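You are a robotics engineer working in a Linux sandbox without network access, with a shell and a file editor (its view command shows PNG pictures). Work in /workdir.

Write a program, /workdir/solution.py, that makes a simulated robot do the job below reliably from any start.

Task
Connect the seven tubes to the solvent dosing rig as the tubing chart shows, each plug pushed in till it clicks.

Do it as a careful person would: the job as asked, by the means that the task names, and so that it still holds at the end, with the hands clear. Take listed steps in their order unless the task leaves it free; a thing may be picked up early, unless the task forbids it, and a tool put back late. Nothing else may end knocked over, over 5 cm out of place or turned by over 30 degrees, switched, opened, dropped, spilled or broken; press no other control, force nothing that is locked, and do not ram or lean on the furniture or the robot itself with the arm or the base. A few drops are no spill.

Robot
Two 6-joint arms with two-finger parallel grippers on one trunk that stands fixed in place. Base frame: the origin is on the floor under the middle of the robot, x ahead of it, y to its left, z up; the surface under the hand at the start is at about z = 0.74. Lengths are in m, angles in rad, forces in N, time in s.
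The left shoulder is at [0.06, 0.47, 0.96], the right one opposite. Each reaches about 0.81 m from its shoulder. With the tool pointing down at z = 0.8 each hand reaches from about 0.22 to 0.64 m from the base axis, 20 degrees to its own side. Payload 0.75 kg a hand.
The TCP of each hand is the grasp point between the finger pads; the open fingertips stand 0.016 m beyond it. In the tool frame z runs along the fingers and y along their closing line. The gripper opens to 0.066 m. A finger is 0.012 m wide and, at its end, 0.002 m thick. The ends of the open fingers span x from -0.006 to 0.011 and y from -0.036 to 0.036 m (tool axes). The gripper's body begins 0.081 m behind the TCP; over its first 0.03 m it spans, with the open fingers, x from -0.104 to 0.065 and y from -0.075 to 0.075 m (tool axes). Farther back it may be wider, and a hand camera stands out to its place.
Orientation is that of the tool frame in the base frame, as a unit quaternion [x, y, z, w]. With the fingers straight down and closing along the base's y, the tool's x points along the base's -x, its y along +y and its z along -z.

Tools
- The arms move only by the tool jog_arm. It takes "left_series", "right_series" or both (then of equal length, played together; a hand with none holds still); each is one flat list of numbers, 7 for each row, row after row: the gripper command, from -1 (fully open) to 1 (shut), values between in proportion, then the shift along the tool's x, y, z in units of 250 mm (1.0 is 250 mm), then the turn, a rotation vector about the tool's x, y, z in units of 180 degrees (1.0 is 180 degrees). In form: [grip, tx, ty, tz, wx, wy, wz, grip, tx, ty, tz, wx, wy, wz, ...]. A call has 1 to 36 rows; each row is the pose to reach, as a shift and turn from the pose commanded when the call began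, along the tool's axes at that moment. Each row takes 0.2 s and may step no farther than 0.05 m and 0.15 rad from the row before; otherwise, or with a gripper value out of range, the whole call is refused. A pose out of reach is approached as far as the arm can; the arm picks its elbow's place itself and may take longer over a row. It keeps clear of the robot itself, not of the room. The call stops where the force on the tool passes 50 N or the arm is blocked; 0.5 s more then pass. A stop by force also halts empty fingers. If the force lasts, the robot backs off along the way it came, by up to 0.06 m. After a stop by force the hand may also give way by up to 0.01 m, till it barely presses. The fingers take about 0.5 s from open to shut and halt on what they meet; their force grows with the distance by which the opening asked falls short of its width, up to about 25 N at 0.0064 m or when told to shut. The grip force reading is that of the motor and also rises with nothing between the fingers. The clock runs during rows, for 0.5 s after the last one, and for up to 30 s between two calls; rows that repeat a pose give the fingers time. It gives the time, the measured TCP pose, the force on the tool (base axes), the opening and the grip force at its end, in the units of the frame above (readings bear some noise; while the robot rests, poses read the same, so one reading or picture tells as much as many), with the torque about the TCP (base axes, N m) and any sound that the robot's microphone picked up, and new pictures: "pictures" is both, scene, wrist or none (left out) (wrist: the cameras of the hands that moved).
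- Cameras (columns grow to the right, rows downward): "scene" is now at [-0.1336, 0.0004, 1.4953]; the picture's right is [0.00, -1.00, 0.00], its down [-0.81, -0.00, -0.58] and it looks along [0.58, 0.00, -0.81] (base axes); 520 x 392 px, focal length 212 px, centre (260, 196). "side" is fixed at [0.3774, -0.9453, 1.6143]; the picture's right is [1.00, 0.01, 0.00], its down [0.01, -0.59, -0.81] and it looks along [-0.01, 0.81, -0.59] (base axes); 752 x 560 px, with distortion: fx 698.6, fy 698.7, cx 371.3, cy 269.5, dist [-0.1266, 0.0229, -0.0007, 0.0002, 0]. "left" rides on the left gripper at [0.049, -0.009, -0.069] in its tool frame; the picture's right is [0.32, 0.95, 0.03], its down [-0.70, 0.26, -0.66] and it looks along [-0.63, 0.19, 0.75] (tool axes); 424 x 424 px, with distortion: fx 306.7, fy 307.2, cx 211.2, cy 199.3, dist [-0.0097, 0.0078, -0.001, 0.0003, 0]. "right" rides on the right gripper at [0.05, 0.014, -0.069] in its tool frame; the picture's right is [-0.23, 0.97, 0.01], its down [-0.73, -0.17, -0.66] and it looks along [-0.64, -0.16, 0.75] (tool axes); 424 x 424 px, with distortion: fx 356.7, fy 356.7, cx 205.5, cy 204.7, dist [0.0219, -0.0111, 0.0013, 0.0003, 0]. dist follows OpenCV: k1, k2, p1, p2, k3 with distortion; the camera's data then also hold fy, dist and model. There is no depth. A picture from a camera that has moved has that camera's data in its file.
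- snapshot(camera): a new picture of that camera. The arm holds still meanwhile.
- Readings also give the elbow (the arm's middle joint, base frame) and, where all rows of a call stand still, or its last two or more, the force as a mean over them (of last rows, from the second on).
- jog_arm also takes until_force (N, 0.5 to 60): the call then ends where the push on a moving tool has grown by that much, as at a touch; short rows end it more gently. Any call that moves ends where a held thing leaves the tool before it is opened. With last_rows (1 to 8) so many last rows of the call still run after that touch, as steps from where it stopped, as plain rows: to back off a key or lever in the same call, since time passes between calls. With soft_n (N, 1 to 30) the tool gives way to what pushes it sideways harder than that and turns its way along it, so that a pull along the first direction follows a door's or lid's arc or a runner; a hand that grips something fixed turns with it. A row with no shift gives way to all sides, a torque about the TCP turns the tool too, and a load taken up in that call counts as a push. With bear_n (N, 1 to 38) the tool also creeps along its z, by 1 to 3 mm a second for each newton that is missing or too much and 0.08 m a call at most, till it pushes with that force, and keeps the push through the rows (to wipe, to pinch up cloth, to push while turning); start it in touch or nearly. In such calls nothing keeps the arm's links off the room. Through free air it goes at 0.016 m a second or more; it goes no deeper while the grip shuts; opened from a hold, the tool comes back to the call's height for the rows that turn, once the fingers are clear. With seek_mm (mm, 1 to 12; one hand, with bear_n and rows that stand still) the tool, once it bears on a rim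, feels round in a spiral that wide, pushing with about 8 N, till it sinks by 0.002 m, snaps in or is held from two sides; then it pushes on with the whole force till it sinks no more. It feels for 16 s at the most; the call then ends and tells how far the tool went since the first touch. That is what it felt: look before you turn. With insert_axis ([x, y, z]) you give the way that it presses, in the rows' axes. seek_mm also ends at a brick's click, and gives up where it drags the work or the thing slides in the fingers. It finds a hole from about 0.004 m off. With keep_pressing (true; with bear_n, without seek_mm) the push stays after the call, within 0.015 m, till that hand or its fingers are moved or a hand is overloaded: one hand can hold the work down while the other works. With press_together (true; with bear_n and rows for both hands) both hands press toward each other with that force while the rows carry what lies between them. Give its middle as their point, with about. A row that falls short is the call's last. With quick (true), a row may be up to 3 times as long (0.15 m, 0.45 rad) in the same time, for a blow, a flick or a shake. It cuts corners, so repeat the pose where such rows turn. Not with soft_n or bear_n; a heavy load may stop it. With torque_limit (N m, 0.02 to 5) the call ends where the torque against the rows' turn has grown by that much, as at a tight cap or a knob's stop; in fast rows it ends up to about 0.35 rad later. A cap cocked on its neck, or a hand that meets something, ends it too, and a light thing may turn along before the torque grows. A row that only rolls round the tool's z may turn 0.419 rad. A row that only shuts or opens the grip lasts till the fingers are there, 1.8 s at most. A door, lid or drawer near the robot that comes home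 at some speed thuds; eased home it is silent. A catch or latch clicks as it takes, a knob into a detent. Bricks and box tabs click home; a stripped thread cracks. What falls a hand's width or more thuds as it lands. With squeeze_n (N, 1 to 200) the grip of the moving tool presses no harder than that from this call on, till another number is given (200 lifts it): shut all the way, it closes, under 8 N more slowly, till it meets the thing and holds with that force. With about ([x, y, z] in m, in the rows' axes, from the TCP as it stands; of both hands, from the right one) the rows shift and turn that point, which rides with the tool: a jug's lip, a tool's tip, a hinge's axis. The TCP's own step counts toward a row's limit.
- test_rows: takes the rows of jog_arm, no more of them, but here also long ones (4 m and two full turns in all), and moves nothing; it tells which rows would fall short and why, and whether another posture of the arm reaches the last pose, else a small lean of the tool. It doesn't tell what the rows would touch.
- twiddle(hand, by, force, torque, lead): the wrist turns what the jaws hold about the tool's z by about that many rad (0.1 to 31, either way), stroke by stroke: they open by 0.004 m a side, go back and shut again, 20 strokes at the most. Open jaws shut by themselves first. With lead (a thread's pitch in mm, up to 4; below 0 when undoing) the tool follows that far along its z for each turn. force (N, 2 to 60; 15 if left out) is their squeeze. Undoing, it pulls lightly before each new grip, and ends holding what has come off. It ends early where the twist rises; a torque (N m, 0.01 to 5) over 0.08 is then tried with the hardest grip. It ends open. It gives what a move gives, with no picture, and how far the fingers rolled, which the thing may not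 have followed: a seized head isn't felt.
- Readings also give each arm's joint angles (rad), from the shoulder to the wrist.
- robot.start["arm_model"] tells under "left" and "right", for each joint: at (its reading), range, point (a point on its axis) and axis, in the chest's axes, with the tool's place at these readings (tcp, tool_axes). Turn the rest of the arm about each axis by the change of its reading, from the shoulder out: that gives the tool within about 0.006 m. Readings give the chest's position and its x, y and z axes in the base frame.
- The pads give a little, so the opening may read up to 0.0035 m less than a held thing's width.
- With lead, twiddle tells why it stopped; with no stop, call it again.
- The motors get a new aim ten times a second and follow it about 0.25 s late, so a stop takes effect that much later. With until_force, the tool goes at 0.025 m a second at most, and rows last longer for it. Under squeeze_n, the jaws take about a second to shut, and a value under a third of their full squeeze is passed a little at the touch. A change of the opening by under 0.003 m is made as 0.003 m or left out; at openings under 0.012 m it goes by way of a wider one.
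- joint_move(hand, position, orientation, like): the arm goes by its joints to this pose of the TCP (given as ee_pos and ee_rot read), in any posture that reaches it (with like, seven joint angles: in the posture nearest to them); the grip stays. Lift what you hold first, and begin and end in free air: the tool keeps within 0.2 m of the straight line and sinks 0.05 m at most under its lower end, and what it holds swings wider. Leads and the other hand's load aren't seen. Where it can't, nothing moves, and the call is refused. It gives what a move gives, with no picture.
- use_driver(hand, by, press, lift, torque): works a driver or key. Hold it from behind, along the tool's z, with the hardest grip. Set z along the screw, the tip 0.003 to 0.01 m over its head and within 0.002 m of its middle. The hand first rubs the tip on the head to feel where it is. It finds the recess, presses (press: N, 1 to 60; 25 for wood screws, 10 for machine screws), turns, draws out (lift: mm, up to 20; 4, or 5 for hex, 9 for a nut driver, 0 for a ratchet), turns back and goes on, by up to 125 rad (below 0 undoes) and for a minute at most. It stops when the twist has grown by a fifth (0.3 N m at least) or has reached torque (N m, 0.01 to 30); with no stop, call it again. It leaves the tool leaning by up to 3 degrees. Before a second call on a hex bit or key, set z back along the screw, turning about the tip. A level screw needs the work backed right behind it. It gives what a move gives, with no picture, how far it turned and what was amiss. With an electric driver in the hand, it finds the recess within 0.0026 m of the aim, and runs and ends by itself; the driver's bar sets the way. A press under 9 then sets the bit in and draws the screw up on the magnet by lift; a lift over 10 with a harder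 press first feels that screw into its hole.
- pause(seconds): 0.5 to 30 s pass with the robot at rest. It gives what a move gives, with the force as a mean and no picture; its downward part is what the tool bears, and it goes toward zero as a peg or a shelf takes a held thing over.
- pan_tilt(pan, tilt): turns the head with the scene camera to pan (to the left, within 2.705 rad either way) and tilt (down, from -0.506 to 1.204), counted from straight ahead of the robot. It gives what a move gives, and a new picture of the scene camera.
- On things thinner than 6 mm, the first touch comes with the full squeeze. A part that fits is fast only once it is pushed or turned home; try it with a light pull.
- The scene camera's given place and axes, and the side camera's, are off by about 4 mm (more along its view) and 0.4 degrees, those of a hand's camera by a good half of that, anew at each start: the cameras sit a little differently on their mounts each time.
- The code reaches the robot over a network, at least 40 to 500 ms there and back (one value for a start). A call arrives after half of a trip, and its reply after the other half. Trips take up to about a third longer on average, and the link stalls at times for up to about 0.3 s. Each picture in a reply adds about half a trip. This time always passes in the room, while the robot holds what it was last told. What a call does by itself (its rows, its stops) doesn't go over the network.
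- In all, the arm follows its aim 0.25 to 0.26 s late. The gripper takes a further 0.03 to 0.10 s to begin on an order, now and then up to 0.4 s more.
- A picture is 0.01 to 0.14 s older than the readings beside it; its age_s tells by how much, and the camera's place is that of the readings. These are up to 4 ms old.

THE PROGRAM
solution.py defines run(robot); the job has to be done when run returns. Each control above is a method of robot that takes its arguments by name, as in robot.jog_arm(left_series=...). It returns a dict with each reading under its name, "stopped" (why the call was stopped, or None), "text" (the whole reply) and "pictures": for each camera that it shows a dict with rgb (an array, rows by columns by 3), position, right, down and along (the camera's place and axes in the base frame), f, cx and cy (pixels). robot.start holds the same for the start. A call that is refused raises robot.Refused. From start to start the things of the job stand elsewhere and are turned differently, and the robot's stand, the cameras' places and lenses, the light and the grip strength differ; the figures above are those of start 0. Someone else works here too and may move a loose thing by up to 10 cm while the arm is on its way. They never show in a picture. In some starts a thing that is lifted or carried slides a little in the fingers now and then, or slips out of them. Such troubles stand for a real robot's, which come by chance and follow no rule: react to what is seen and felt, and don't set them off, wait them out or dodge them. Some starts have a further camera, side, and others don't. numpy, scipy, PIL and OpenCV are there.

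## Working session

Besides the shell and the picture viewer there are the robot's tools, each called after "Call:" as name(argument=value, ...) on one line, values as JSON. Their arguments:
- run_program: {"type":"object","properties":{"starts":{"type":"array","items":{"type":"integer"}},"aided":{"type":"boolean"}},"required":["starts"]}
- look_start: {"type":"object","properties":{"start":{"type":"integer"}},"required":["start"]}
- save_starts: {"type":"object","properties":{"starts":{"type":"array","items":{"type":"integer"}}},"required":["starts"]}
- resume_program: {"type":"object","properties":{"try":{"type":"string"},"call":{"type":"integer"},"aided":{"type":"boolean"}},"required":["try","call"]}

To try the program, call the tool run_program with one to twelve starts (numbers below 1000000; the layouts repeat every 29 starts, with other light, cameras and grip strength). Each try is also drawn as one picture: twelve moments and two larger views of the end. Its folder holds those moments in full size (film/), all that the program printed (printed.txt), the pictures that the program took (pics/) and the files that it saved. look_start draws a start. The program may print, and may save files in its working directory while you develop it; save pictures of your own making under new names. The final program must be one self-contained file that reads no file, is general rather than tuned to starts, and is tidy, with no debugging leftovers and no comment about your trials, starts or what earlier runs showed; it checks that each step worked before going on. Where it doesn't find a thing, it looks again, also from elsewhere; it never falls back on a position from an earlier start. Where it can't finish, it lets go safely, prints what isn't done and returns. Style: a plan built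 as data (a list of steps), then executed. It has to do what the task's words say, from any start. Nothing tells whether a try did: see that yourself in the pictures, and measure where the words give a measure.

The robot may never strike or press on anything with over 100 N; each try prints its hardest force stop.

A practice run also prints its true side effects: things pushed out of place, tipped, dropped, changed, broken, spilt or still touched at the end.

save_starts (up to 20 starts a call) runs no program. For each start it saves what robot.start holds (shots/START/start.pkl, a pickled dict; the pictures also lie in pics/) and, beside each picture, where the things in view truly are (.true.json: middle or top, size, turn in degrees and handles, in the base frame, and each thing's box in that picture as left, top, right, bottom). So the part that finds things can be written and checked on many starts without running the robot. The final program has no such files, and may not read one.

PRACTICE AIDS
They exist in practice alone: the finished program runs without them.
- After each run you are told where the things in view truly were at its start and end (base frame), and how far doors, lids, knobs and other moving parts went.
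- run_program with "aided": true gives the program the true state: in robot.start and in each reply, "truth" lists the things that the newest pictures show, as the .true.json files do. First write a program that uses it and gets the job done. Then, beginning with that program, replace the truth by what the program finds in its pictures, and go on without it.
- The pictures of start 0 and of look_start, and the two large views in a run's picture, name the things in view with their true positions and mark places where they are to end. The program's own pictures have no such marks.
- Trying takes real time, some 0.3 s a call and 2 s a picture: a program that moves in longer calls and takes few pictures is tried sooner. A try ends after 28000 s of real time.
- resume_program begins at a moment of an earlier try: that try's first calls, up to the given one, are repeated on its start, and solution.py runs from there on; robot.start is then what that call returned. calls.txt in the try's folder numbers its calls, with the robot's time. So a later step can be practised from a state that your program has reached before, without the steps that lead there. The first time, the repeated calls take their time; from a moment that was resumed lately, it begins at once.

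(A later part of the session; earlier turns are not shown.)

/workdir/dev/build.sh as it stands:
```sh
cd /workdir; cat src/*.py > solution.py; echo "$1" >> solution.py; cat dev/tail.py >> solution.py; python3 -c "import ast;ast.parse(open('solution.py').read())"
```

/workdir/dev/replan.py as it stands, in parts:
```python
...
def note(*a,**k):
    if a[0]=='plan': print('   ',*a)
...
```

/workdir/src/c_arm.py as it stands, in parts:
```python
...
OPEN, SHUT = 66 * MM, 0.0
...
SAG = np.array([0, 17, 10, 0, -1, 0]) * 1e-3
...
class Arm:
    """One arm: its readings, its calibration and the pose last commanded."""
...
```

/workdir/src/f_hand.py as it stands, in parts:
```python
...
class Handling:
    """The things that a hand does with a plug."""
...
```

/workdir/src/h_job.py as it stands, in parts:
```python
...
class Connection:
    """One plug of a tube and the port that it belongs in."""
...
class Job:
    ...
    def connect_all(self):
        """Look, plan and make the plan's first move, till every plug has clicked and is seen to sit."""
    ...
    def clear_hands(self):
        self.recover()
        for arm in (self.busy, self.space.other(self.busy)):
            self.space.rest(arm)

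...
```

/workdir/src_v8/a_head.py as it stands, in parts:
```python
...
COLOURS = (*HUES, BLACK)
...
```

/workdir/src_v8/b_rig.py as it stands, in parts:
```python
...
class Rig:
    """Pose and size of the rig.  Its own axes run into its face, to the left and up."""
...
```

```bash
cd /workdir; cp dev/final_v8.py solution.py; cat src/h_job.py src/f_hand.py
```

```text
# -------------------------------------------------------------------- the job

PORT_NAMES = ("tank 1", "tank 2", "tank 3", *(f"valve {n}" for n in range(1, 7)), "valve OUT", "pump IN",
              "tank 4", "tank 5", "tank 6")
LATCHED_DEPTH, FLUSH_DEPTH = 6.0 * MM, 7.9 * MM
MOST_ROUNDS, MOST_SEARCHES = 70, 8

# Views of the rig for calibration, as (port, distance, yaw, pitch in degrees).
RIG_VIEWS = {
    "left": [(2, 0.36, 0, 10), (3, 0.28, -0.15, 15), (1, 0.23, 0.5, 15), (0, 0.16, 0, 22), (2, 0.16, 0, 28),
             (5, 0.24, -0.65, 15), (5, 0.16, 0, 30), (9, 0.17, 0, 38), (6, 0.22, 0.6, 15)],
    "right": [(12, 0.36, 0, 10), (11, 0.28, 0.15, 15), (12, 0.23, -0.55, 15), (13, 0.16, 0, 28),
              (11, 0.16, 0, 30), (10, 0.17, 0, 38), (9, 0.2, 0.3, 30), (11, 0.24, 0.7, 15)]}


@dataclass(frozen=True)
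class Connection:
    """One plug of a tube and the port that it belongs in."""
    colour: str
    port: int

    def __str__(self):
        return f"{self.colour} tube to {PORT_NAMES[self.port]}"


class Job:
    def __init__(self, robot):
        self.robot = robot
        self.space = Workspace(robot)
        self.hands = Handling(self.space)
        self.overview = None
        self.calibration = None
        self.connections = []
        self.edges = []
        self.pressed = set()
        self.planner = Planner(self.hands)
        self.busy = self.space.arms[0]

    @property
    def rig(self):
        return self.space.rig

    @property
    def port_colours(self):
        return [connection.colour for connection in self.connections]

    def open_connections(self):
        return [c for c in self.connections if c.port not in self.space.seated]

    def made_connections(self):
        return [c for c in self.connections if c.port in self.space.seated]

    def use(self, arm):
        """One arm works at a time; the other waits at the side."""
        self.space.rest(self.space.other(arm))
        self.busy = arm
        return arm

    # -- getting ready

    def stand_clear(self):
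        for arm in self.space.arms:
            rest = self.space.rest_posture(arm)
            try:
                arm.swing_to(rest)
            except Setback:
                self.hands.shift(arm, 0.08 * UP)
                arm.play([arm.aim_for(rest)])
                arm.swing_to(rest)

    def find_rig(self):
        for pan, tilt in ((0.1, 0.85), (0.4, 0.7), (-0.3, 0.7), (0.0, 1.0)):
            self.overview = Picture(self.robot.pan_tilt(pan=pan, tilt=tilt)["pictures"]["scene"])
            rig, tanks = spot_rig(self.overview)
            note('rig', rig.state, tanks)
            if tanks > 2.2:
                self.space.rig = rig
                self.calibration = Calibration(self.space)
                return
        raise Setback("the rig wasn't found")

    def calibrate(self, arm):
        self.use(arm)
        for turned in (0.0, 0.2, -0.2):
            marks = 0
            for port, distance, yaw, pitch in RIG_VIEWS[arm.name]:
                with suppress(Setback):
                    view = self.space.look(arm, self.rig.port(port) + 0.02 * UP, distance,
                                           self.rig.yaw + yaw + turned, pitch * DEG)
                    marks += self.calibration.add(arm, view)
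            self.calibration.add_fingers(arm)
            note('cal', marks, len(self.calibration.tips), self.rig.state, np.round(arm.error[:6] / DEG, 1), round(self.calibration.miss, 2), rig=self.rig.state, err=[a.error for a in self.space.arms], fingers=[a.fingers for a in self.space.arms])
            if marks >= 15 and self.calibration.miss < 2:
                return
        raise Setback(f"the {arm.name} camera didn't make out the ports")

    def study_chart(self):
        middle = spot_chart(self.overview, self.rig)
        views = ((0.5, 0.0), (0.53, -0.07), (0.53, 0.07), (0.42, 0.0), (0.53, -0.16), (0.53, 0.16))
        for arm, (distance, y) in product(self.space.arms, views):
            with suppress(Setback):
                view = self.space.look(self.use(arm), chart_points(self.rig, 0.2, middle + y), distance,
                                       self.rig.yaw - 0.3 * arm.side, 55 * DEG, sight=(0.026, 0, 0.017))
                colours = read_chart(view, self.rig, middle + y)
                note('chart', round(middle, 2), colours and ''.join(c[-1] if c == BLACK else c[0] for c in colours))
                if colours:
                    self.connections = [Connection(colour, port) for port, colour in enumerate(colours)]
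                    return
        raise Setback("the chart couldn't be read")

    # -- seeing how the tubes lie

    def survey(self, attempt):
        """The tubes as seen along the rig from both sides, and the table's edge; each attempt looks from elsewhere."""
        rig, views = self.rig, []
        x, turned = ((-0.15, 0), (-0.11, 0.3), (-0.19, -0.3))[attempt % 3]
        for arm in (self.busy, self.space.other(self.busy)):
            target = raised(rig, complex(x, 0.035 + 0.285 * arm.side), 0)
            views.append(self.space.look(arm, target, 0.47, rig.yaw - (1.5 - turned) * arm.side, -22 * DEG,
                                         sight=(-0.02, 0, 0.017)))
        table = TableMap(rig, views, self.edges)
        tubes = [table.tube(colour, self.port_colours, self.space.seated) for colour in COLOURS]
        unseen = [tube.line[end] for tube in tubes if tube for end in tube.loose if end not in tube.plugs]
        for spot in unseen[:2]:
            with suppress(Setback):
                target = raised(rig, spot, 0)
                arm = self.use(self.hands.nearest_first(target)[0])
                views.append(self.space.look(arm, target, 0.3, rig.yaw - 0.5 * arm.side, -5 * DEG,
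                                             sight=(0.012, 0, 0.017)))
        if unseen:
            table = TableMap(rig, views, self.edges)
            tubes = [table.tube(colour, self.port_colours, self.space.seated) for colour in COLOURS]
        note('survey', attempt, len(views), ' '.join(f"{t.colour[:3]}{round(length(t.line) * 100)}{'?' * (len(t.loose) - len(t.plugs))}" for t in tubes if t), round(table.edge, 3), lines={t.colour: t.line for t in tubes if t}, seated=self.space.seated, views=len(views))
        return [tube for tube in tubes if tube], table.edge

    def look_closely(self, move):
        """The move worked out anew from a close look at its node, and the plug seen there if it is an end."""
        arm, rig, tube = self.use(move.arm), self.rig, move.tube
        across = arm.chain.pose(move.posture)[1][:, 1]
        yaw = rig.yaw if move.kind == "rake" else np.arctan2(-across[0], across[1])
        target = raised(rig, move.spot, PLUG_HEIGHT)
        view = self.space.look(arm, target, 0.19, yaw, 5 * DEG, sight=(0.016, 0, 0.017))
        if move.node in ENDS:
            likely_axis = heading(tube.plugs[move.node].yaw)
            plug = next(iter(find_plugs(view, rig, tube.colour, tube.ports.values(), target, likely_axis)), None)
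            seen = plug and (plug.place, plug.yaw)
        else:
            plug, seen = None, find_stretch(view, rig, tube.colour, move.spot)
        if not seen:
            raise Setback("the tube isn't where it was seen")
        note('close', tube.colour, np.round((seen[0] - target) * 1e3, 1), plug and round(wrap(plug.yaw - tube.plugs[move.node].yaw) / DEG), 'match', plug and round(plug.match, 2), 'crowd', round(sum(ramp(distance_to(o.line, move.spot), 0.018, 0.008) for o in self.planner.others(tube)), 2), place=seen[0], yaw=seen[1])
        connected = [other.colour for other in self.planner.connected(tube)]
        last_resort = self.planner.misgiving(tube, move.spot) > 2
        if tube_in_jaws(view, connected, *seen, move.opening) and not last_resort:
            raise Setback("a connected tube would come along")
        move = self.planner.work_out(move, *seen)
        if not move:
            raise Setback("the tube can't be taken as it lies")
        return move, plug

    # -- doing it

    def make(self, move, plug):
        arm = self.use(move.arm)
        if move.kind == "rake":
            self.hands.rake(arm, move.posture, move.goal)
        elif move.kind == "drag":
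            self.hands.drag(arm, move.posture, move.goal, move.opening, self.planner.drag_height(move))
        else:
            port = move.tube.ports[move.node]
            self.hands.pick(arm, plug, move.posture)
            self.hands.insert(arm, port)
            self.space.seated.add(port)

    def put_aside(self, tube, end):
        """Lay a held plug down where it lies free and its tube has no urge to spring away."""
        arm, rig = self.busy, self.rig
        spots = np.add.outer(np.arange(-0.24, -0.1, 0.04), 1j * np.arange(-0.42, 0.5, 0.04))
        goals, yaws = map(np.ravel, np.meshgrid(spots, np.array([-90, -50, 0, 50, 90]) * DEG))
        loops = np.tile(loop_between(tube.ports), (len(goals), 1))
        lines = drawn(loops, np.full(len(goals), end), goals, yaws, tube.seated)
        costs = (self.planner.awkwardness(tube, lines, end, tube.seated) + 6 * abs(lines[:, end] - goals)
                 + 0.5 * abs(goals - SEATS[tube.ports[end]]))
        for other in self.planner.others(tube):
            costs += 0.6 * ramp(distance_to(other.line, lines[:, end]), 0.04, 0.01)
        for node in tube.seated:
            costs += 5 * ramp(abs(goals - tube.line[node]), TUBE_LENGTH - 0.07, TUBE_LENGTH - 0.03)
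        pitches = np.clip(arm.hold.pitch, [5 * DEG, 25 * DEG], [45 * DEG, 35 * DEG])
        for i, pitch in product(np.argsort(costs)[:80], pitches):
            posture = self.hands.pick_posture(arm, raised(rig, goals[i], 0), rig.yaw + yaws[i], pitch, 0)
            if posture is not None:
                note('aside', np.round(goals[i], 2), round(yaws[i] / DEG), round(costs[i], 2))
                self.hands.lay_down(arm, posture, CARRY_HEIGHT)
                return

    def recover(self, move=None):
        """Lay down whatever the working hand holds and lift it clear."""
        arm = self.busy
        if arm.reply["stopped"] and arm.opening == OPEN and arm.place[2] > self.rig.table + 0.06:
            with suppress(Setback):
                self.hands.unhook(arm)
        if move and arm.hold and arm.gap > 8 * MM:
            with suppress(Setback):
                self.put_aside(move.tube, move.node)
        if arm.opening == SHUT and arm.gap > 0.8 * MM:
            with suppress(Setback):
                self.hands.shift(arm, -max(0.0, self.rig.local(arm.place)[0] + 0.11) * self.rig.inward)
                self.hands.shift(arm, (self.rig.table + 6 * MM + tip_drop(arm.axes, LOOSE_OPENING) - arm.place[2]) * UP)
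        for _ in range(3):
            if arm.opening == SHUT or arm.place[2] < self.rig.table + 0.06:
                with suppress(Setback):
                    self.hands.let_go(arm, 0.07 * UP)

    def depth_in(self, connection):
        """How deep its plug is seen to sit, or None; a doubt is checked from other sides."""
        arm, depths = self.use(self.hands.nearest_first(self.rig.port(connection.port))[0]), []
        for yaw in (0.0, -0.45, 0.45):
            view = self.space.look(arm, self.rig.port(connection.port) - 0.015 * self.rig.inward, 0.18,
                                   self.rig.yaw + yaw * arm.side, 10 * DEG)
            depth = seat_depth(view, self.rig, connection.colour, connection.port)
            note('depth', connection, depth and round(depth * 1e3, 1))
            depths += [] if depth is None else [depth]
            if (depth or 0) > FLUSH_DEPTH or (depth is None and connection.port not in self.space.seated):
                break
        return max(depths, default=None)

    def inspect(self, connections):
        """Look at these ports; a plug that stands proud is pressed home, and one that hangs loose is put in anew."""
        for connection in connections:
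            colour, port, depth = connection.colour, connection.port, self.depth_in(connection)
            if port in self.space.seated - self.pressed and LATCHED_DEPTH < (depth or 0) < FLUSH_DEPTH:
                note('PRESS', connection)
                self.pressed.add(port)
                self.hands.take_at_port(self.busy, colour, port, depth).push()
                self.hands.leave_port(self.busy)
                depth = self.depth_in(connection)
            if port in self.space.seated and (depth or 0) > LATCHED_DEPTH:
                continue
            self.space.seated.discard(port)
            if depth is not None:
                self.hands.take_at_port(self.busy, colour, port, depth).back_out()
                self.hands.insert(self.busy, port)
                self.space.seated.add(port)

    def popped(self):
        """Whether a plug has been heard to come out."""
        return sum(arm.heard("pop") for arm in self.space.arms) > 0

    def connect_all(self):
        """Look, plan and make the plan's first move, till every plug has clicked and is seen to sit."""
        searches = 0
        for _ in range(MOST_ROUNDS):
            move = None
            searches += 1
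            try:
                if self.popped() or not self.open_connections():
                    self.inspect(self.made_connections()[::int(self.busy.side)])
                elif searches == MOST_SEARCHES // 2:
                    self.inspect(self.open_connections())
                if not self.open_connections() and not self.popped():
                    return
                move = self.planner.next_move(*self.survey(searches - 1))
                if move:
                    searches = 0
                    note('MOVE', move.kind, move.tube.colour, 'tube to', PORT_NAMES[move.tube.ports[ENDS[move.node > 7]]], move.arm.name, move.node, np.round(move.spot, 3), np.round(move.shift, 2), round(move.turn / DEG), spot=move.spot, shift=move.shift)
                    self.planner.remember(move)
                    self.make(*self.look_closely(move))
            except Exception as trouble:
                note('SETBACK', move and move.tube.colour, trouble, '' if isinstance(trouble, Setback) else _tb.format_exc())
                print(f"Setback{f' with the {move.tube.colour} tube' if move else ''}: {trouble}")
                self.recover(move)
            if searches >= MOST_SEARCHES:
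                raise Setback("no way to go on was found")
        raise Setback("it took too many moves")

    def clear_hands(self):
        self.recover()
        for arm in (self.busy, self.space.other(self.busy)):
            self.space.rest(arm)

    def give_up(self, steps_left, trouble):
        with suppress(Exception):
            self.clear_hands()
        print(f"Stopped: {trouble}")
        print("Not done:", "; ".join(map(str, self.open_connections() or steps_left)))


def run(robot):
    job = Job(robot)
    left, right = job.space.arms
    plan = [("stand clear", job.stand_clear, ()),
            ("find the rig", job.find_rig, ()),
            ("calibrate the right arm", job.calibrate, (right,)),
< truncated lines 296-351 >
...tch, roll)
        return self.on_table(arm, place - GRIP_DEPTH * axes[:, 2], axes, opening, room=7 * MM)

    @cache
    def port_roll(self, arm, port, pitch):
        """The least roll about the plug with which the arm can work at a port between its neighbours, or None."""
        rig = self.space.rig
        neighbours = {port - 1, port + 1} & set(range(len(PORT_Y)))
        for roll in np.array([0, 7, -7, 14, -14, 21, -21]) * DEG:
            axes = tool_axes(rig.yaw, pitch, roll)
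            home = rig.port(port) - GRIP_DEPTH * axes[:, 2] - 12 * MM * rig.inward
            if all(self.space.reach(arm, home - out * rig.inward, axes, 13 * MM, room, neighbours) is not None
                   for out, room in ((0, 2 * MM), (0.04, 2 * MM), (-0.012, -1))):
                return roll
        return None

    def nearest_first(self, place):
        return sorted(self.space.arms, key=lambda arm: np.linalg.norm(arm.chain.shoulder - place))

    def way_to_insert(self, place, yaw, port, favourite=None):
        """Arm and posture that best pick a plug so that it can go on into its port, or None."""
        ways = []
        for arm, pitch in product(self.space.arms, np.array([30, 25, 35, 40, 45]) * DEG):
            port_roll = self.port_roll(arm, port, pitch)
            for roll in np.array([0, 8, -8, 15, -15]) * DEG if port_roll is not None else ():
                posture = self.pick_posture(arm, place, yaw, pitch, roll)
                if posture is not None:
                    stretch = np.linalg.norm(arm.chain.shoulder - self.space.rig.port(port))
                    lean = abs(pitch - 30 * DEG) + abs(port_roll) + 3 * abs(roll)
                    ways.append((lean + stretch + 0.1 * (arm is not favourite), (arm, posture)))
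                    break
        return min(ways, key=lambda way: way[0], default=(0, None))[1]

    def way_to_drag(self, place, yaw, shift, twist, opening):
        """Arm and postures to take what lies at place and lay it down shifted and turned, or None."""
        for roll, pitch, arm, flip in product(np.array([0, 9, -9, 18, -18, 26, -26]) * DEG,
                                              np.array([12, 0, 25, 38]) * DEG,
                                              self.nearest_first(place + shift / 2), (0, np.pi)):
            posture = self.pick_posture(arm, place, yaw + flip, pitch, roll, opening)
            if posture is not None:
                goal = self.pick_posture(arm, place + shift, yaw + flip + twist, pitch, 0, opening)
                if goal is not None and abs(goal[5] - posture[5]) < 2.8:
                    return arm, posture, goal
        return None

    def way_to_rake(self, place, shift):
        """Arm and postures to set the shut fingertips behind the tube at place and shift them, or None."""
        rig = self.space.rig
        gap = max(-rig.local(place)[0], 5 * MM)
        for (yaw, pitch, roll, nearest), arm in product(RAKES, self.nearest_first(place)):
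            axes = tool_axes(rig.yaw + yaw * DEG, pitch * DEG, roll * DEG)
            over = place - axes @ FINGERTIPS.mean(0)
            behind = over + min(0.011, gap - nearest) * rig.inward
            posture = self.on_table(arm, behind, axes, SHUT, room=0) if gap > 1.4 * nearest else None
            goal = None if posture is None else self.on_table(arm, over + shift, axes, SHUT)
            if goal is not None:
                return arm, posture, goal
        return None

    def lower(self, arm, posture, opening, press=2.5, slant=0.0):
        """Come down from above till the fingertips rest on the table."""
        place, axes = arm.chain.pose(posture)
        up = UP - slant * self.space.rig.inward
        self.space.go(arm, arm.moved(posture, 0.05 * up), opening)
        above = arm.moved(posture, LINE_UP_HEIGHT * up)
        senses = np.where(posture >= above, 1.0, -1.0)
        senses[0] = np.sign(arm.chain.levers(posture)[0] @ self.space.rig.inward)
        aim = arm.aim_for(above + senses * PLAY)
        for _ in range(3):
            arm.play(np.linspace(aim - senses * RUN_UP, aim, 3)[[0, 0, 1, 2]])
            aim = aim + above - arm.posture
            if abs((arm.place - place - LINE_UP_HEIGHT * up) @ axes[:, 1]) < 1.5 * MM:
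                break
        aim = posture - (arm.posture - arm.aim) - arm.chain.levers(posture) @ UP * press / STIFFNESS
        arm.play([(arm.aim + aim) / 2, aim])
        note('lowered', np.round((arm.place - place) @ rot_z(np.arctan2(axes[0, 1], -axes[1, 1]) + np.pi) * 1e3, 1), np.round(turn_vector(axes.T @ arm.axes) / DEG, 1), arm.reply[arm.name + '_wrist_force'])

    def shift(self, arm, by, opening=None, picture=False):
        """Move the hand straight by a vector, or by as much of it as the arm can."""
        for share in (1, 0.7, 0.4, 0):
            goal = arm.chain.joints(arm.place + share * by, arm.axes)
            way = goal is not None and arm.straight(arm.posture, goal, 0.02)
            if way:
                return arm.play([arm.aim_for(q) for q in way], opening, picture)

    def pick(self, arm, plug, posture):
        """Take a plug off the table."""
        self.lower(arm, posture, PICK_OPENING)
        arm.play([arm.aim] * 3, SHUT)
        middle, axis = (plug.place + 0.5 * MM * UP - arm.place) @ arm.axes, heading(plug.yaw) @ arm.axes
        note('gripped', plug.colour, 'table', round((arm.place[2] - tip_drop(arm.axes, arm.gap) - self.space.rig.table) * 1e3, 1), 'mid', np.round(middle * 1e3, 1), 'pitch', round(np.arctan2(axis[2], -axis[0]) / DEG, 1), 'gap', arm.gap, arm.reply[arm.name + '_finger_force'])
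        self.check_grip(arm)
        if arm.gap > 12.3 * MM * self.space.rig.scale:
            raise Setback("the fingers hold more than the plug")
        arm.hold = Hold(plug.colour, middle * (1, 0, 1), np.arctan2(axis[2], -axis[0]))
        self.shift(arm, CARRY_HEIGHT * UP)
        self.check_grip(arm)

    def check_grip(self, arm):
        if arm.gap < 8 * MM:
            raise Setback("the fingers hold no plug")

    def drag(self, arm, posture, goal, opening, height):
        """Take a plug or a bit of tube, carry it over the table and lay it down.

        A pinched tube is too thin to be felt; the next look tells whether it came along.
        """
        self.lower(arm, posture, opening)
        arm.play([arm.aim] * 3, SHUT)
        note('pinched', arm.gap, round((arm.place[2] - tip_drop(arm.axes, arm.gap) - self.space.rig.table) * 1e3, 1))
        if opening == PICK_OPENING and arm.gap < 0.8 * MM:
            raise Setback("the fingers missed the plug")
        self.shift(arm, height * UP)
        self.lay_down(arm, goal, height, origin=posture)

    def lay_down(self, arm, posture, height, origin=None):
        """Carry what is held to a posture and let go; if it pulls taut there, it goes back to its origin."""
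        self.space.go(arm, arm.moved(posture, height * UP), slow=True)
        if origin is not None and np.linalg.norm(arm.force[:2]) > TAUT_PULL:
            self.lay_down(arm, origin, height)
            raise Setback("it caught on a connected tube")
        arm.play([arm.aim_for(arm.moved(posture, rise * UP))
                  for rise in np.linspace(height, -4 * MM, 3 + int(height / 0.025))[1:]])
        self.let_go(arm, 0.07 * UP)

    def let_go(self, arm, away):
        arm.hold = None
        arm.play([arm.aim] * 2, LOOSE_OPENING)
        self.shift(arm, away)

    def unhook(self, arm):
        """Free an empty hand that a tube has held back: give it slack along the rig, then draw the fingers out."""
        along = self.space.rig.axes[:, 1]
        self.space.go(arm, arm.moved(arm.posture, -0.1 * np.sign(arm.course @ along) * along), slow=True)
        self.shift(arm, -0.08 * arm.axes[:, 2])

    def rake(self, arm, posture, goal):
        """Set the shut fingertips down behind a tube and draw it over the table."""
        self.lower(arm, posture, SHUT, press=1.0, slant=0.35)
        way = arm.straight(posture, goal, 0.012)
        if not way:
            raise Setback("the arm can't draw the tube out")
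        senses = np.sign(goal - posture)
        arm.play([arm.aim_for(q + senses * PLAY) - arm.chain.levers(q) @ UP * 3 / STIFFNESS for q in way])
        note('raked', np.round((arm.place - arm.chain.pose(posture)[0]) * 1e3, 1), arm.reply[arm.name + '_wrist_force'])
        self.shift(arm, 0.07 * UP)

    def insert(self, arm, port):
        """Carry the held plug to a port, feel its pin into the hole and push till it clicks."""
        rig = self.space.rig
        feeler = Feeler(self, arm, port)
        for search in SEARCHES:
            feeler.hover()
            self.check_grip(arm)
            arm.hold = see_hold(arm, arm.hold, rig.scale)
            if port not in self.fouled_once and nose_fouled(arm):
                self.fouled_once.add(port)
                raise Setback("another tube lies across the plug")
            feeler = Feeler(self, arm, port)
            feeler.touch_face()
            if any(feeler.probe((y * MM, z * MM), sweep) > 2.5 * MM for y, z, sweep in search) and feeler.push():
                return self.leave_port(arm)
            feeler.back_out()
        raise Setback("the plug didn't go in")

    def take_at_port(self, arm, colour, port, depth):
        """Take hold of a plug whose pin is that deep in its port, coming from in front to keep off the tanks."""
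        rig = self.space.rig
        pitch = 28 * DEG
        axes = tool_axes(rig.yaw, pitch, self.port_roll(arm, port, pitch) or 0.0)
        middle = rig.port(port) + (depth - PIN_TIP * rig.scale) * rig.inward
        posture = arm.chain.joints(middle - GRIP_DEPTH * axes[:, 2], axes)
        self.lower(arm, posture, PICK_OPENING, press=0, slant=0.6)
        arm.play([arm.aim] * 3, SHUT)
        arm.hold = Hold(colour, (middle - arm.place) @ arm.axes * (1, 0, 1), pitch)
        self.check_grip(arm)
        return Feeler(self, arm, port)

    def leave_port(self, arm):
        self.let_go(arm, 0.05 * (UP - 0.3 * self.space.rig.inward))


class Feeler:
    """Fine moves of a held plug at a port.

    The joints stick and give, so each approach ends with all of them turning the
    same way, and a force is made by aiming each joint ahead by its own give.
    """

    def __init__(self, hands, arm, port):
        self.space, self.rig, self.arm = hands.space, hands.space.rig, arm
        pitches = min(arm.hold.pitch, 56 * DEG) + np.array([0, 2, -2, 4, -4, 6]) * DEG
        pitch = next((pitch for pitch in pitches if hands.port_roll(arm, port, pitch) is not None), None)
        if pitch is None or np.cross(arm.hold.axis, FINGERTIPS[0] - arm.hold.middle)[1] < 1.5 * MM:
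            raise Setback("the plug sits badly in the fingers")
        self.axes = tool_axes(self.rig.yaw, pitch, hands.port_roll(arm, port, pitch))
        self.hole = self.rig.port(port)
        self.tip = arm.hold.middle + PIN_TIP * self.rig.scale * arm.hold.axis
        self.senses = np.sign(self.posture(0) - self.posture(-0.01))
        self.give = arm.chain.levers(self.posture(0)) @ self.rig.axes / STIFFNESS[:, None]
        self.lag = SAG + arm.error[:6]

    def posture(self, depth, offset=(0, 0)):
        posture = self.arm.chain.joints(self.hole + self.rig.axes @ (depth, *offset) - self.axes @ self.tip, self.axes)
        if posture is None:
            raise Setback("the port is out of reach with this grip")
        return posture

    def pin(self):
        """The pin's tip from the hole, in the rig's axes."""
        return (self.arm.place + self.arm.axes @ self.tip - self.hole) @ self.rig.axes

    def aim(self, depth, offset, push=0.0, stir=(0, 0), beat=0):
        force = (push, stir[0] * np.cos(beat * np.pi / 2), stir[1] * np.sin(beat * np.pi / 2))
        return self.posture(depth, offset) - self.lag + self.give @ force

    def hover(self):
        self.space.go(self.arm, self.posture(-0.025, (0, CARRY_HEIGHT - PORT_OVER_TABLE + PLUG_HEIGHT)),
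                      picture=True, slow=True)

    def touch_face(self):
        """Touch the face above the hole, to learn how far along the camera's line of sight the pin's tip is."""
        self.lag = self.space.draw_up(self.arm, self.posture(-0.016, (0, 9 * MM)), self.senses)
        sight = (self.tip - self.arm.eye) * (1, 0, 1)
        self.tip += sight / (sight @ self.arm.hold.axis) * (1.0 * MM - self.probe((0, 9 * MM), sweep=False))

    def line_up(self, offset):
        for _ in range(3):
            aim = self.aim(-4 * MM, offset)
            back = aim - self.senses * np.maximum(np.abs(aim - self.aim(-0.02, offset)), RUN_UP)
            self.arm.play([back, back, (back + aim) / 2, aim])
            self.lag = self.arm.posture - self.arm.aim
            note('  lined', np.round(self.pin() * 1e3, 1), pin=self.pin())
            if np.linalg.norm(self.pin()[1:] - offset) < (0.8 * MM if offset[1] < 0.008 else 2 * MM):
                return

    def probe(self, offset, sweep):
        """Press the pin lightly at an offset from the hole; gives how deep it got."""
        self.line_up(offset)
        if self.arm.gap < 8 * MM:
            raise Setback("the plug has left the fingers")
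        if sweep:
            aims = [self.aim(min(3, i - 3) * MM, offset, max(0, i - 6) * 0.3, (3, 4.5), i) for i in range(1, 17)]
        else:
            aims = [self.aim(depth * MM, offset) for depth in (-2, 0, 1.5, 3)]
            aims += [self.aim(3 * MM, offset, 2 + i / 4, (1.5, 3), i) for i in range(8)]
        self.arm.play(aims + [self.aim(3 * MM, offset, 4)])
        note(' probe', np.round(np.array(offset) * 1e3, 1), sweep, np.round(self.pin() * 1e3, 1), self.arm.reply[self.arm.name + '_wrist_force'], self.arm.gap, pin=self.pin())
        return self.pin()[0]

    def push(self):
        """Push ever harder, stirring against the friction, then ease off; tells whether the plug clicked."""
        self.arm.heard(*CLICKS)
        for low, high in zip(PUSHES, PUSHES[1:]):
            depth, *offset = self.pin() + (2 * MM, 0, 0)
            aims = [self.aim(depth, offset, low + (high - low) * i / 8, (1.5, 4.5), i) for i in range(1, 9)]
            with suppress(Setback):
                self.arm.play(aims + [self.aim(depth, offset, high)])
            note(' push', high, np.round(self.pin() * 1e3, 1), self.arm.reply[self.arm.name + '_wrist_force'], self.arm.gap)
            clicked = self.arm.heard(*CLICKS)
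            if clicked or self.pin()[0] > 0.016 or self.arm.gap < 8 * MM:
                break
        with suppress(Setback):
            self.arm.play(np.linspace(self.arm.aim, self.arm.aim_for(self.arm.posture), 6)[1:])
        note(' slack', np.round(self.pin() * 1e3, 1), pin=self.pin())
        return clicked or self.arm.heard(*CLICKS)

    def back_out(self):
        offset = self.pin()[1:]
        self.arm.play([self.aim(depth * MM, offset, push)
                       for depth, push in ((0, -3), (-5, -8), (-15, -10), (-30, -6), (-45, -4))])
```

```bash
cd /workdir; ls runs | tail -14; cat dev/tail.py; sed -n '420,462p' runs/027_start72500/calls.txt | cut -c1-170; cat runs/027_start72500/printed.txt | head -40
```

```text
025_start3106
026_start3106
027_start72500
027_start75401
027_start78304
027_start81208
027_start84109
027_start87012
027_start89913
027_start92815
027_start95717
027_start98603
028_start72500
028_start95717


# ==== DEV ====
import pickle as _pk, time as _tm, traceback as _tb
np.set_printoptions(precision=4, suppress=True, linewidth=200)
_OUT = open('out.txt', 'w'); _LOG = []; _NOTES = []
def note(*a, **k):
    print(f"[{len(_LOG)-1} {_LOG[-1][2].get('clock', '') if _LOG else ''}]", *a, file=_OUT, flush=True)
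    if k: _NOTES.append((len(_LOG)-1, a[0], _pk.loads(_pk.dumps(k))))
class _Proxy:
    def __init__(s, r):
        s._r = r; s.start = r.start; s.Refused = r.Refused; s._keep('start', {}, r.start)
    def _keep(s, n, k, o):
        _LOG.append((n, k, {**o, 'pictures': {c: {a: b for a, b in p.items() if a != 'rgb'} for c, p in (o.get('pictures') or {}).items()}}))
        if o.get('stopped') or o.get('heard'): note('   !!', n, o.get('stopped') or '', o.get('heard') or '')
    def __getattr__(s, n):
        def f(**k):
            try: o = getattr(s._r, n)(**k)
            except s.Refused as e: note('REFUSED', n, e); raise
            s._keep(n, k, o); return o
        return f
_run = run
def run(robot):
    try: _run(_Proxy(robot))
    except Exception: note(_tb.format_exc()); print(_tb.format_exc()[-600:])
    finally:
        note('cpu', _tm.process_time(), __import__('resource').getrusage(0).ru_maxrss); _pk.dump((_LOG, _NOTES), open('log.pkl', 'wb'))
420 1130.4 s jog_arm
421 1131.5 s jog_arm
422 1133.0 s jog_arm
423 1134.1 s jog_arm
424 1137.0 s jog_arm
425 1138.3 s jog_arm
426 1139.6 s jog_arm
427 1141.1 s jog_arm
428 1144.8 s jog_arm
429 1147.2 s jog_arm
430 1152.3 s jog_arm
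431 1155.8 s jog_arm
432 1157.9 s jog_arm
433 1159.4 s jog_arm
434 1160.9 s jog_arm
435 1162.1 s jog_arm
436 1163.6 s jog_arm
437 1165.1 s jog_arm
438 1167.2 s jog_arm
439 1168.9 s jog_arm
440 1170.6 s jog_arm
441 1173.9 s jog_arm
442 1175.4 s jog_arm
443 1177.0 s jog_arm
444 1180.2 s jog_arm
445 1181.8 s jog_arm
446 1183.3 s jog_arm
447 1186.6 s jog_arm
448 1189.1 s jog_arm
449 1191.6 s jog_arm
450 1194.1 s jog_arm
451 1195.8 s jog_arm
452 1196.9 s jog_arm
453 1198.2 s jog_arm
454 1201.3 s jog_arm
455 1203.6 s jog_arm
456 1205.7 s jog_arm
457 1207.2 s jog_arm
458 1209.3 s jog_arm
459 1210.8 s jog_arm
460 1212.2 s jog_arm
461 1213.7 s jog_arm
462 1215.0 s jog_arm
Setback: the left arm was stopped: stopped in row 8 (left hand): the force on the tool passed its limit at 54 N (the readings are from after the stop); the commanded pose is now the measured one
Setback: the left arm was stopped: stopped in row 4 (left hand): the force on the tool passed its limit at 57 N (the readings are from after the stop); the commanded pose is now the measured one
Setback: the left arm was stopped: stopped in row 4 (left hand): the force on the tool passed its limit at 54 N (the readings are from after the stop); the commanded pose is now the measured one
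Setback: the left arm was stopped: stopped in row 4 (left hand): the force on the tool passed its limit at 50 N (the readings are from after the stop); the commanded pose is now the measured one
Setback with the green tube: the left arm was stopped: stopped in row 16 (left hand): the force on the tool passed its limit at 58 N (the readings are from after the stop); the commanded pose is now the measured one
All seven tubes are connected as the chart shows.
```

```bash
cd /workdir; cat src/c_arm.py; tail -18 src/h_job.py
```

```text
# ----------------------------------------------------------------------- arms

OPEN, SHUT = 66 * MM, 0.0
FINGERTIPS = np.array([(8, -33.5, 17), (8, 33.5, 17)]) * MM

# For each joint: how far it sags under its aim, its play, the run-up that takes up the play, and its N m per rad.
SAG = np.array([0, 17, 10, 0, -1, 0]) * 1e-3
PLAY = np.array([3.5, 12, 10, 4, 4, 5]) * 1e-3
RUN_UP = np.array([12, 36, 36, 14, 14, 18]) * 1e-3
STIFFNESS = np.array([90.0, 265, 227, 60, 100, 36])

ERROR_SPREAD = np.r_[np.array([1, 1, 1, 3, 3, 3, 0.25, 0.25, 0.25]) * DEG, [2 * MM] * 3]
ROW_SHIFT, ROW_TURN, MOST_ROWS = 0.04, 0.125, 36

# Detours, as (back from the rig, up); the last ones lead out of postures with a nearly straight wrist.
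DETOURS = ((0.04, 0.02), (0, 0.06), (0.09, 0.04), (0.04, 0.12), (0.1, 0.2), (0.07, 0), (0.05, -0.02))


class Setback(Exception):
    """A step did not work this time."""


@cache
def hand_outline(opening):
    """Corner points of the fingers, the gripper's body and its camera, in the tool frame."""
    fingers = [(x, side * (opening / 2 / MM + y), z)
               for z, xs, thick in ((17, (-3, 8), 2), (0, (-10, 13), 10), (-25, (-21, 20), 18), (-50, (-32, 27), 28))
               for x in xs for y in (0, thick) for side in (-1, 1)]
    rail = [(x, y, z) for x, y, z in product(range(-40, 21, 10), range(-75, 76, 15), (-74, -100))
            if abs(y) == 75 or x in (-40, 20)]
    camera = product((65,), (-30, 30), (-70, -95))
    bracket = product((-110, -85, -60), (-25, 25), (-88, -135))
    wrist = product((-45, 45), (-45, 45), (-160, -240))
    return np.array([*fingers, *rail, *camera, *bracket, *wrist]) * MM


class Arm:
    """One arm: its readings, its calibration and the pose last commanded."""

    def __init__(self, robot, name):
        self.robot, self.name = robot, name
        self.chain = Chain(robot.start["arm_model"][name], robot.start["chest position"])
        self.side = np.sign(self.chain.shoulder[1])
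        self.error = np.zeros(12)  # joint offsets, then the camera's turn and shift on its mount
        self.sounds = []
        self.fingers = None
        self.hold = None
        self.opening = OPEN
        self.course = np.zeros(3)
        self.take(robot.start)
        self.aim = self.q.copy()
        place, axes = self.chain.pose(self.q)
        self.eye = (robot.start["pictures"][name]["position"] - place) @ axes

    def take(self, reply):
        q = self.chain.from_reading(reply[self.name + "_joint angles"])
        miss = reply[self.name + "_ee_pos"] - self.chain.pose(q)[0]
        levers = self.chain.levers(q)
        self.q = q + levers @ np.linalg.solve(levers.T @ levers + 1e-4 * np.eye(3), miss)
        self.gap, self.force = reply[self.name + "_finger_gap"], reply[self.name + "_wrist_force"]
        self.sounds.append(str(reply.get("heard") or ""))
        self.reply = reply

    def heard(self, *words):
        """Whether such a sound has come since it was last asked for."""
        before, self.sounds = self.sounds, [sound for sound in self.sounds if not any(word in sound for word in words)]
        return len(self.sounds) < len(before)

    def order(self, control, **arguments):
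        try:
            self.take(control(**arguments))
        except self.robot.Refused as refusal:
            raise Setback(f"the {self.name} arm refused a move: {refusal}") from refusal
        if self.reply["stopped"]:
            self.aim = self.q.copy()
            raise Setback(f"the {self.name} arm was stopped: {self.reply['stopped']}")

    @property
    def posture(self):
        """The true joint angles."""
        return self.q + self.error[:6]

    @property
    def place(self):
        return self.chain.pose(self.posture)[0]

    @property
    def axes(self):
        return self.chain.pose(self.posture)[1]

    @property
    def intended(self):
        """The posture that the last command stands for."""
        return self.aim + SAG + self.error[:6]

    def aim_for(self, posture):
        return posture - self.error[:6] - SAG

    def moved(self, posture, shift):
        """That posture with its tool shifted."""
        place, axes = self.chain.pose(posture)
        posture = self.chain.joints(place + shift, axes)
        if posture is None:
            raise Setback(f"the {self.name} arm can't reach that far")
        return posture

    def balls(self, posture):
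        """Middles of balls, 0.05 m in radius, that cover the forearm and the hand."""
        place, axes = self.chain.pose(posture)
        hand = np.array([(0, 0, -20), (0, 45, -80), (0, -45, -80), (-75, 0, -110), (30, 0, -90), (0, 0, -140)]) * MM
        return np.r_[np.linspace(*self.chain.elbow_and_wrist(posture), 6), place + hand @ axes.T]

    def camera_pose(self, view, error):
        place, axes = self.chain.pose(view.q + error[:6])
        return place + axes @ (view.mount[0] + error[9:]), axes @ turn(error[6:9]) @ view.mount[1]

    def view(self):
        """The hand camera's picture at this pose, with the camera where it truly is."""
        pictures = self.reply.get("pictures") or {}
        if self.name not in pictures:
            pictures = self.robot.snapshot(camera=self.name)["pictures"]
        view = Picture(pictures[self.name])
        place, axes = self.chain.pose(self.q)
        view.q, view.mount = self.q, ((view.place - place) @ axes, axes.T @ view.axes)
        view.place, view.axes = self.camera_pose(view, self.error)
        view.fingers = self.fingers
        return view

    def swing_to(self, posture):
        """Go by the joints through free air; this also pins down the commanded pose."""
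        aim = self.aim_for(posture)
        place, axes = self.chain.pose(aim)
        self.order(self.robot.joint_move, hand=self.name, position=place.tolist(), like=self.chain.to_reading(aim),
                   orientation=Rotation.from_matrix(axes).as_quat().tolist())
        self.aim = aim

    def play(self, aims, opening=None, picture=False):
        """Run the motors through a list of aims, a row each."""
        if opening is not None:
            self.opening = opening
        aims = self.in_short_steps(aims)
        for first in range(0, len(aims), MOST_ROWS):
            part = aims[first:first + MOST_ROWS]
            origin, frame = self.chain.pose(self.aim)
            rows = [(2 * self.opening / -OPEN + 1, *((place - origin) @ frame / 0.25),
                     *(turn_vector(frame.T @ axes) / np.pi))
                    for place, axes in map(self.chain.pose, part)]
            call = {self.name + "_series": np.ravel(rows).tolist()}
            if picture and first + MOST_ROWS >= len(aims):
                call["pictures"] = "wrist"
            self.course = self.chain.pose(part[-1])[0] - origin
            self.order(self.robot.jog_arm, **call)
            self.aim = part[-1]

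    def in_short_steps(self, aims):
        steps, last = [], self.aim
        for aim in aims:
            steps += self.between(last, aim, 1.15)
            last = aim
        return steps

    def between(self, start, end, stride=1.0):
        """Postures on the joints' straight way to end, close enough to be rows."""
        count = 1
        while True:
            way = np.linspace(start, end, count + 1)
            poses = [self.chain.pose(q) for q in way]
            widest = max(max(np.linalg.norm(b[0] - a[0]) / ROW_SHIFT,
                             np.linalg.norm(turn_vector(a[1].T @ b[1])) / ROW_TURN)
                         for a, b in zip(poses, poses[1:])) / stride
            if widest <= 1:
                return list(way[1:])
            count = max(count + 1, int(count * widest))

    def straight(self, start, end, shift=ROW_SHIFT):
        """Postures on the TCP's straight way between two postures, or None if the arm can't follow it."""
        (p0, r0), (p1, r1) = self.chain.pose(start), self.chain.pose(end)
        twist = turn_vector(r0.T @ r1)
        count = int(max(np.linalg.norm(p1 - p0) / shift, np.linalg.norm(twist) / ROW_TURN)) + 1
        way = [self.chain.joints(p0 + (p1 - p0) * t, r0 @ turn(twist * t)) for t in np.arange(1, count + 1) / count]
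        if min(map(self.chain.ease, way)) < -0.05 or np.abs(np.diff([start, *way], axis=0)).max() > 0.35:
            return None
        return way


class Workspace:
    """Both arms and the rig: finds poses and ways that keep clear of everything fixed."""

    def __init__(self, robot):
        self.robot = robot
        self.arms = [Arm(robot, "left"), Arm(robot, "right")]
        self.rig = None
        self.seated = set()

    def other(self, arm):
        return self.arms[arm is self.arms[0]]

    def clearance(self, place, axes, opening, seated=None):
        """Room between the hand and the rig, its plugs, the chart and the robot's stand."""
        points = place + hand_outline(opening) @ axes.T
        boxes = np.array([*RIG_BOXES, *(SEATED_BOX + PORT_Y[i] * np.array([0, 0, 1, 1, 0])
                                        for i in seated or self.seated)])
        return min(box_distance(self.rig.local(points), boxes), box_distance(points, ROBOT_STAND) - 0.01)

    def apart(self, arm, posture):
        mine, theirs = arm.balls(posture), self.other(arm).balls(self.other(arm).posture)
        return np.linalg.norm(mine[:, None] - theirs, axis=-1).min() > 0.135

    def reach(self, arm, place, axes, opening, room, seated=None):
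        """The posture for a tool pose if it is an easy one with that much room, else None."""
        posture = arm.chain.joints(place, axes)
        if posture is None or min(arm.chain.ease(posture), arm.chain.ease(arm.aim_for(posture))) < 0.05:
            return None
        return posture if self.clearance(place, axes, opening, seated) >= room else None

    def way(self, arm, goal):
        """Postures that lead to goal, no lower and no nearer to anything than need be."""
        start = arm.intended
        ends = [arm.chain.pose(q) for q in (start, goal)]
        room = min(0.02, *(self.clearance(*pose, arm.opening) - 2 * MM for pose in ends))
        floor = min(self.rig.table + 0.075, *(pose[0][2] - 5 * MM for pose in ends))

        def clear(posture):
            place, axes = arm.chain.pose(posture)
            return place[2] > floor and self.clearance(place, axes, arm.opening) > room and self.apart(arm, posture)

        def leg(a, b):
            return next((way for way in (arm.straight(a, b), arm.between(a, b)) if way and all(map(clear, way))), None)

        direct = leg(start, goal)
        if direct:
            return direct
        for (back, rise), share in product(DETOURS, (0.5, 0, 1)):
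            place, axes = arm.chain.pose(start + share * (goal - start))
            via = self.reach(arm, place - back * self.rig.inward + rise * UP, axes, arm.opening, room)
            first = via is not None and leg(start, via)
            second = first and leg(via, goal)
            if second:
                return first + second
        raise Setback(f"no clear way for the {arm.name} arm")

    def go(self, arm, goal, opening=None, picture=False, slow=False):
        way = self.way(arm, goal)
        if slow:
            way = [q for a, b in zip([arm.intended] + way, way) for q in ((a + b) / 2, b)]
        arm.play([arm.aim_for(q) for q in way + way[-1:] * picture], opening, picture)

    def draw_up(self, arm, goal, senses):
        """Go to goal with every joint turning in the given sense at the end; gives the joints' lag."""
        run_up = goal - senses * (RUN_UP - PLAY)
        aims = [arm.aim_for(q) for q in self.way(arm, run_up)]
        arm.play(aims + list(np.linspace(aims[-1], arm.aim_for(goal + senses * PLAY), 3)))
        return arm.posture - arm.aim

    def viewpoint(self, arm, target, distance, yaw, pitch, sight=(0, 0, 0.005)):
        """A posture near the one asked for, from which the camera sees target past the tool point sight."""
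        changes = sorted(product((0, 1, -1, 2, -2, 3, -3), (0, 1, -1, 2), (0, 1, -1, 2, -2), (0, 1, 2)),
                         key=lambda change: np.square(change).sum())
        for d_yaw, d_pitch, roll, d_distance in changes:
            axes = tool_axes(yaw + 0.25 * d_yaw, pitch + 8 * DEG * d_pitch, 14 * DEG * roll)
            place = target - axes @ (arm.eye + (distance + 0.025 * d_distance) * unit(sight - arm.eye))
            posture = self.reach(arm, place, axes, OPEN, 0.025) if place[2] > self.rig.table + 0.06 else None
            if posture is not None and self.apart(arm, posture):
                return posture
        raise Setback(f"the {arm.name} camera can't get a view")

    def look(self, arm, *args, **kwargs):
        self.go(arm, self.viewpoint(arm, *args, **kwargs), OPEN, picture=True)
        return arm.view()

    def rest_posture(self, arm):
        return arm.chain.joints(arm.chain.shoulder + (0.27, 0.03 * arm.side, 0.07),
                                tool_axes(-arm.side * 0.9, 10 * DEG))

    def rest(self, arm):
        if np.abs(arm.intended - self.rest_posture(arm)).max() > 0.05:
            self.go(arm, self.rest_posture(arm), OPEN)


# ---------------------------------------------------------------- calibration

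class Calibration:
    """Fits the rig's pose and both arms' errors to the rig's marks and the fingertips as seen."""

    def __init__(self, space):
        self.space = space
        self.rough = space.rig.state
        self.views = {arm: [] for arm in space.arms}
        self.marks = []
        self.tips = []

    def add(self, arm, view):
        """Take in a view of the rig; gives the number of marks found in it."""
        self.views[arm].append(view)
        fresh = not any(seen[0] is arm for seen in self.marks)
        if fresh and lock_on(view, self.space.rig) < 1.0:
            return 0
        found = {i: find_mark(view, self.space.rig, i, (9 if i < len(PORT_Y) else 14) * MM)
                 for i in range(len(RIG_MARKS))}
        found = {i: pixel for i, pixel in found.items() if pixel is not None}
        if len(found) < (3 if fresh else 1):
            return 0
        self.marks.append((arm, view, list(found), np.array(list(found.values()))))
        self.solve()
        return len(found)

    def add_fingers(self, arm):
        """The open fingers are what stays dark in all views; their tips tie the camera to the hand."""
        views = self.views[arm]
        bright = np.sort([view.value / np.percentile(view.value, 80) for view in views], axis=0)[-2].astype(np.float32)
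        arm.fingers = cv2.dilate(cv2.morphologyEx(np.uint8(bright < 0.5), cv2.MORPH_OPEN, np.ones((5, 5))),
                                 np.ones((9, 9))) > 0
        x, y = square_grid(3 * MM, 0.1 * MM)
        corner = (y < 0) | (x > -0.22 * y)
        x, y = square_grid(11 * MM, 0.1 * MM)
        for tip in FINGERTIPS:
            pixels = views[0].project(tip + np.stack([x, np.sign(tip[1]) * y, 0 * x], -1), views[0].mount)
            cell, fit = best_match(cv2.remap(bright, pixels.astype(np.float32), None, cv2.INTER_LINEAR), corner)
            if fit > 0.85:
                self.tips.append((arm, views[0], tip, pixels[cell]))
        self.solve()

    def solve(self):
        arms = self.space.arms

        def misses(x):
            rig, errors = Rig(x[:5]), dict(zip(arms, x[5:].reshape(2, 12)))
            parts = [view.project(rig.at(RIG_MARKS[indices]), arm.camera_pose(view, errors[arm])) - pixels
                     for arm, view, indices, pixels in self.marks]
            for arm, view, tip, pixel in self.tips:
                mount = view.mount[0] + errors[arm][9:], turn(errors[arm][6:9]) @ view.mount[1]
                parts.append(view.project(tip, mount) - pixel)
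            return np.concatenate([part.ravel() / 0.5 for part in parts] + [(x - prior) / spread])

        prior = np.r_[self.rough, np.zeros(24)]
        spread = np.r_[0.015, 0.015, 0.01, 0.03, 0.04, ERROR_SPREAD, ERROR_SPREAD]
        fit = least_squares(misses, np.r_[self.space.rig.state, arms[0].error, arms[1].error],
                            x_scale=spread, loss="soft_l1", f_scale=1.5, max_nfev=15, ftol=1e-3)
        self.space.rig = Rig(fit.x[:5])
        arms[0].error, arms[1].error = fit.x[5:].reshape(2, 12)
        self.miss = np.median(np.abs(fit.fun[:-len(prior)]))

def run(robot):
    job = Job(robot)
    left, right = job.space.arms
    plan = [("stand clear", job.stand_clear, ()),
            ("find the rig", job.find_rig, ()),
            ("calibrate the right arm", job.calibrate, (right,)),
            ("calibrate the left arm", job.calibrate, (left,)),
            ("read the chart", job.study_chart, ()),
            ("connect and check the tubes", job.connect_all, ()),
            ("clear the hands", job.clear_hands, ())]
    for done, (_, step, arguments) in enumerate(plan):
        try:
            step(*arguments)
        except Exception as trouble:
            note('GIVEUP', _tb.format_exc())
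            return job.give_up([name for name, _, _ in plan[done:]], trouble)
    print("All seven tubes are connected as the chart shows.")
```

```bash
cd /workdir; cat > /tmp/h2.py <<'EOF'
_SRC='/workdir/runs/028_start72500/log.pkl'
def run(robot):
    import pickle
    job = Job(robot); sp = job.space
    c = [n for n in pickle.load(open(_SRC,'rb'))[1] if n[1]=='cal'][-1][2]
    sp.rig = rig = Rig(c['rig'])
    for a,e,f in zip(sp.arms,c['err'],c['fingers']):
        a.error=e; a.fingers=f; a.aim=a.q-SAG; a.opening=float(a.gap) if a.gap<0.06 else OPEN
    job.connections=[Connection(dict(zip('roygbpk',COLOURS))[c],i) for i,c in enumerate('royyrobgpkkgbp')]
    sp.seated=set(range(14))-_OPEN
    job.busy=sp.arms[0]
    job.connect_all(); job.clear_hands(); print('done')
_init = Arm.__init__
def _i(self, robot, name):
    import pickle
    s = pickle.load(open(_SRC,'rb'))[0][0][2]
    robot.start = {**s, **robot.start, 'pictures': {**(robot.start.get('pictures') or {}), **robot.snapshot(camera=name)['pictures']}}
    _init(self, robot, name)
Arm.__init__ = _i
_un = Handling.unhook
def _u(self, arm):
    r=self.space.robot
    note('unhook', arm.course, arm.force); r.snapshot(camera=arm.name); r.snapshot(camera='scene')
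    try: _un(self, arm)
    finally: note('unhooked', arm.force); r.snapshot(camera=arm.name); r.snapshot(camera='scene')
Handling.unhook=_u
EOF
bash dev/build.sh "$(cat /tmp/h2.py)
_OPEN=set()"; tail -3 runs/028_start72500/out.txt; ls runs/027_start72500/pics | tail -60 | tr '\n' ' '
```

```text
[21 46.9] cal 46 4 [ 0.5104  0.1168  0.7846 -0.0196  1.0344] [-1.6  0.   0.   3.3  0.   2.4] 0.46
[22 50.2] chart 0.0 royyrobgpkkgbp
[23 54.5] cpu 7.146803071 285968
527_right.json 527_right.png 528_right.json 528_right.png 529_right.json 529_right.png 530_left.json 530_left.png 533_left.json 533_left.png 534_left.json 534_left.png 541_left.json 541_left.png 542_right.json 542_right.png 544_left.json 544_left.png 556_left.json 556_left.png 557_right.json 557_right.png 559_left.json 559_left.png 572_left.json 572_left.png 573_right.json 573_right.png 575_left.json 575_left.png 581_left.json 581_left.png 595_left.json 595_left.png 596_left.json 596_left.png 597_left.json 597_left.png 598_left.json 598_left.png 599_left.json 599_left.png 600_left.json 600_left.png 601_left.json 601_left.png 602_left.json 602_left.png 603_left.json 603_left.png 604_left.json 604_left.png 606_right.json 606_right.png 607_right.json 607_right.png 608_right.json 608_right.png 609_right.json 609_right.png 
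```

Call:
resume_program(try="027_start72500", call=453, aided=true)

```text
start 72500: the program ran to its end; ended at 1238 s after 25 calls; force stops 1, the hardest at 50 N; side effects: none; picture: runs/029_start72500/film.png
truly, at the start (base frame, m): red tube middle [0.349, 0.201, 0.744]; red tube plug middle [0.343, 0.42, 0.746], turned -37.0 degrees; red tube plug middle [0.371, -0.025, 0.746], turned -13.0 degrees; orange tube middle [0.237, 0.024, 0.742]; orange tube plug middle [0.238, 0.245, 0.746], turned 23.0 degrees; orange tube plug middle [0.228, -0.19, 0.746], turned 40.0 degrees; yellow tube middle [0.438, 0.158, 0.742]; yellow tube plug middle [0.49, 0.382, 0.746], turned -11.0 degrees; yellow tube plug middle [0.375, -0.061, 0.746], turned -30.0 degrees; green tube middle [0.339, 0.036, 0.747]; green tube plug middle [0.301, 0.258, 0.746], turned 14.0 degrees; green tube plug middle [0.356, -0.194, 0.746], turned -175.0 degrees; blue tube middle [0.446, 0.065, 0.744]; blue tube plug middle [0.486, 0.289, 0.746], turned -6.0 degrees; blue tube plug middle [0.441, -0.163, 0.746], turned -4.0 degrees; purple tube middle [0.275, 0.22, 0.742]
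truly, at the end (base frame, m): red tube middle [0.396, 0.312, 0.764]; red tube plug middle [0.506, 0.433, 0.784], turned -90.0 degrees; red tube plug middle [0.503, 0.223, 0.784], turned 92.0 degrees; orange tube middle [0.39, 0.292, 0.763]; orange tube plug middle [0.506, 0.373, 0.784], turned -89.0 degrees; orange tube plug middle [0.503, 0.192, 0.784], turned 90.0 degrees; yellow tube middle [0.388, 0.286, 0.761]; yellow tube plug middle [0.505, 0.313, 0.784], turned 84.0 degrees; green tube middle [0.415, 0.052, 0.782]; green tube plug middle [0.501, 0.131, 0.785], turned -100.0 degrees; green tube plug middle [0.499, -0.075, 0.784], turned 88.0 degrees; blue tube middle [0.408, 0.013, 0.759]; blue tube plug middle [0.502, 0.161, 0.784], turned -85.0 degrees; blue tube plug middle [0.498, -0.136, 0.784], turned 89.0 degrees; purple tube middle [0.408, -0.04, 0.761]; purple tube plug middle [0.502, 0.099, 0.784], turned -88.0 degrees
Setback: the left arm was stopped: stopped in row 8 (left hand): the force on the tool passed its limit at 50 N (the readings are from after the stop); the commanded pose is now the measured one
done
```

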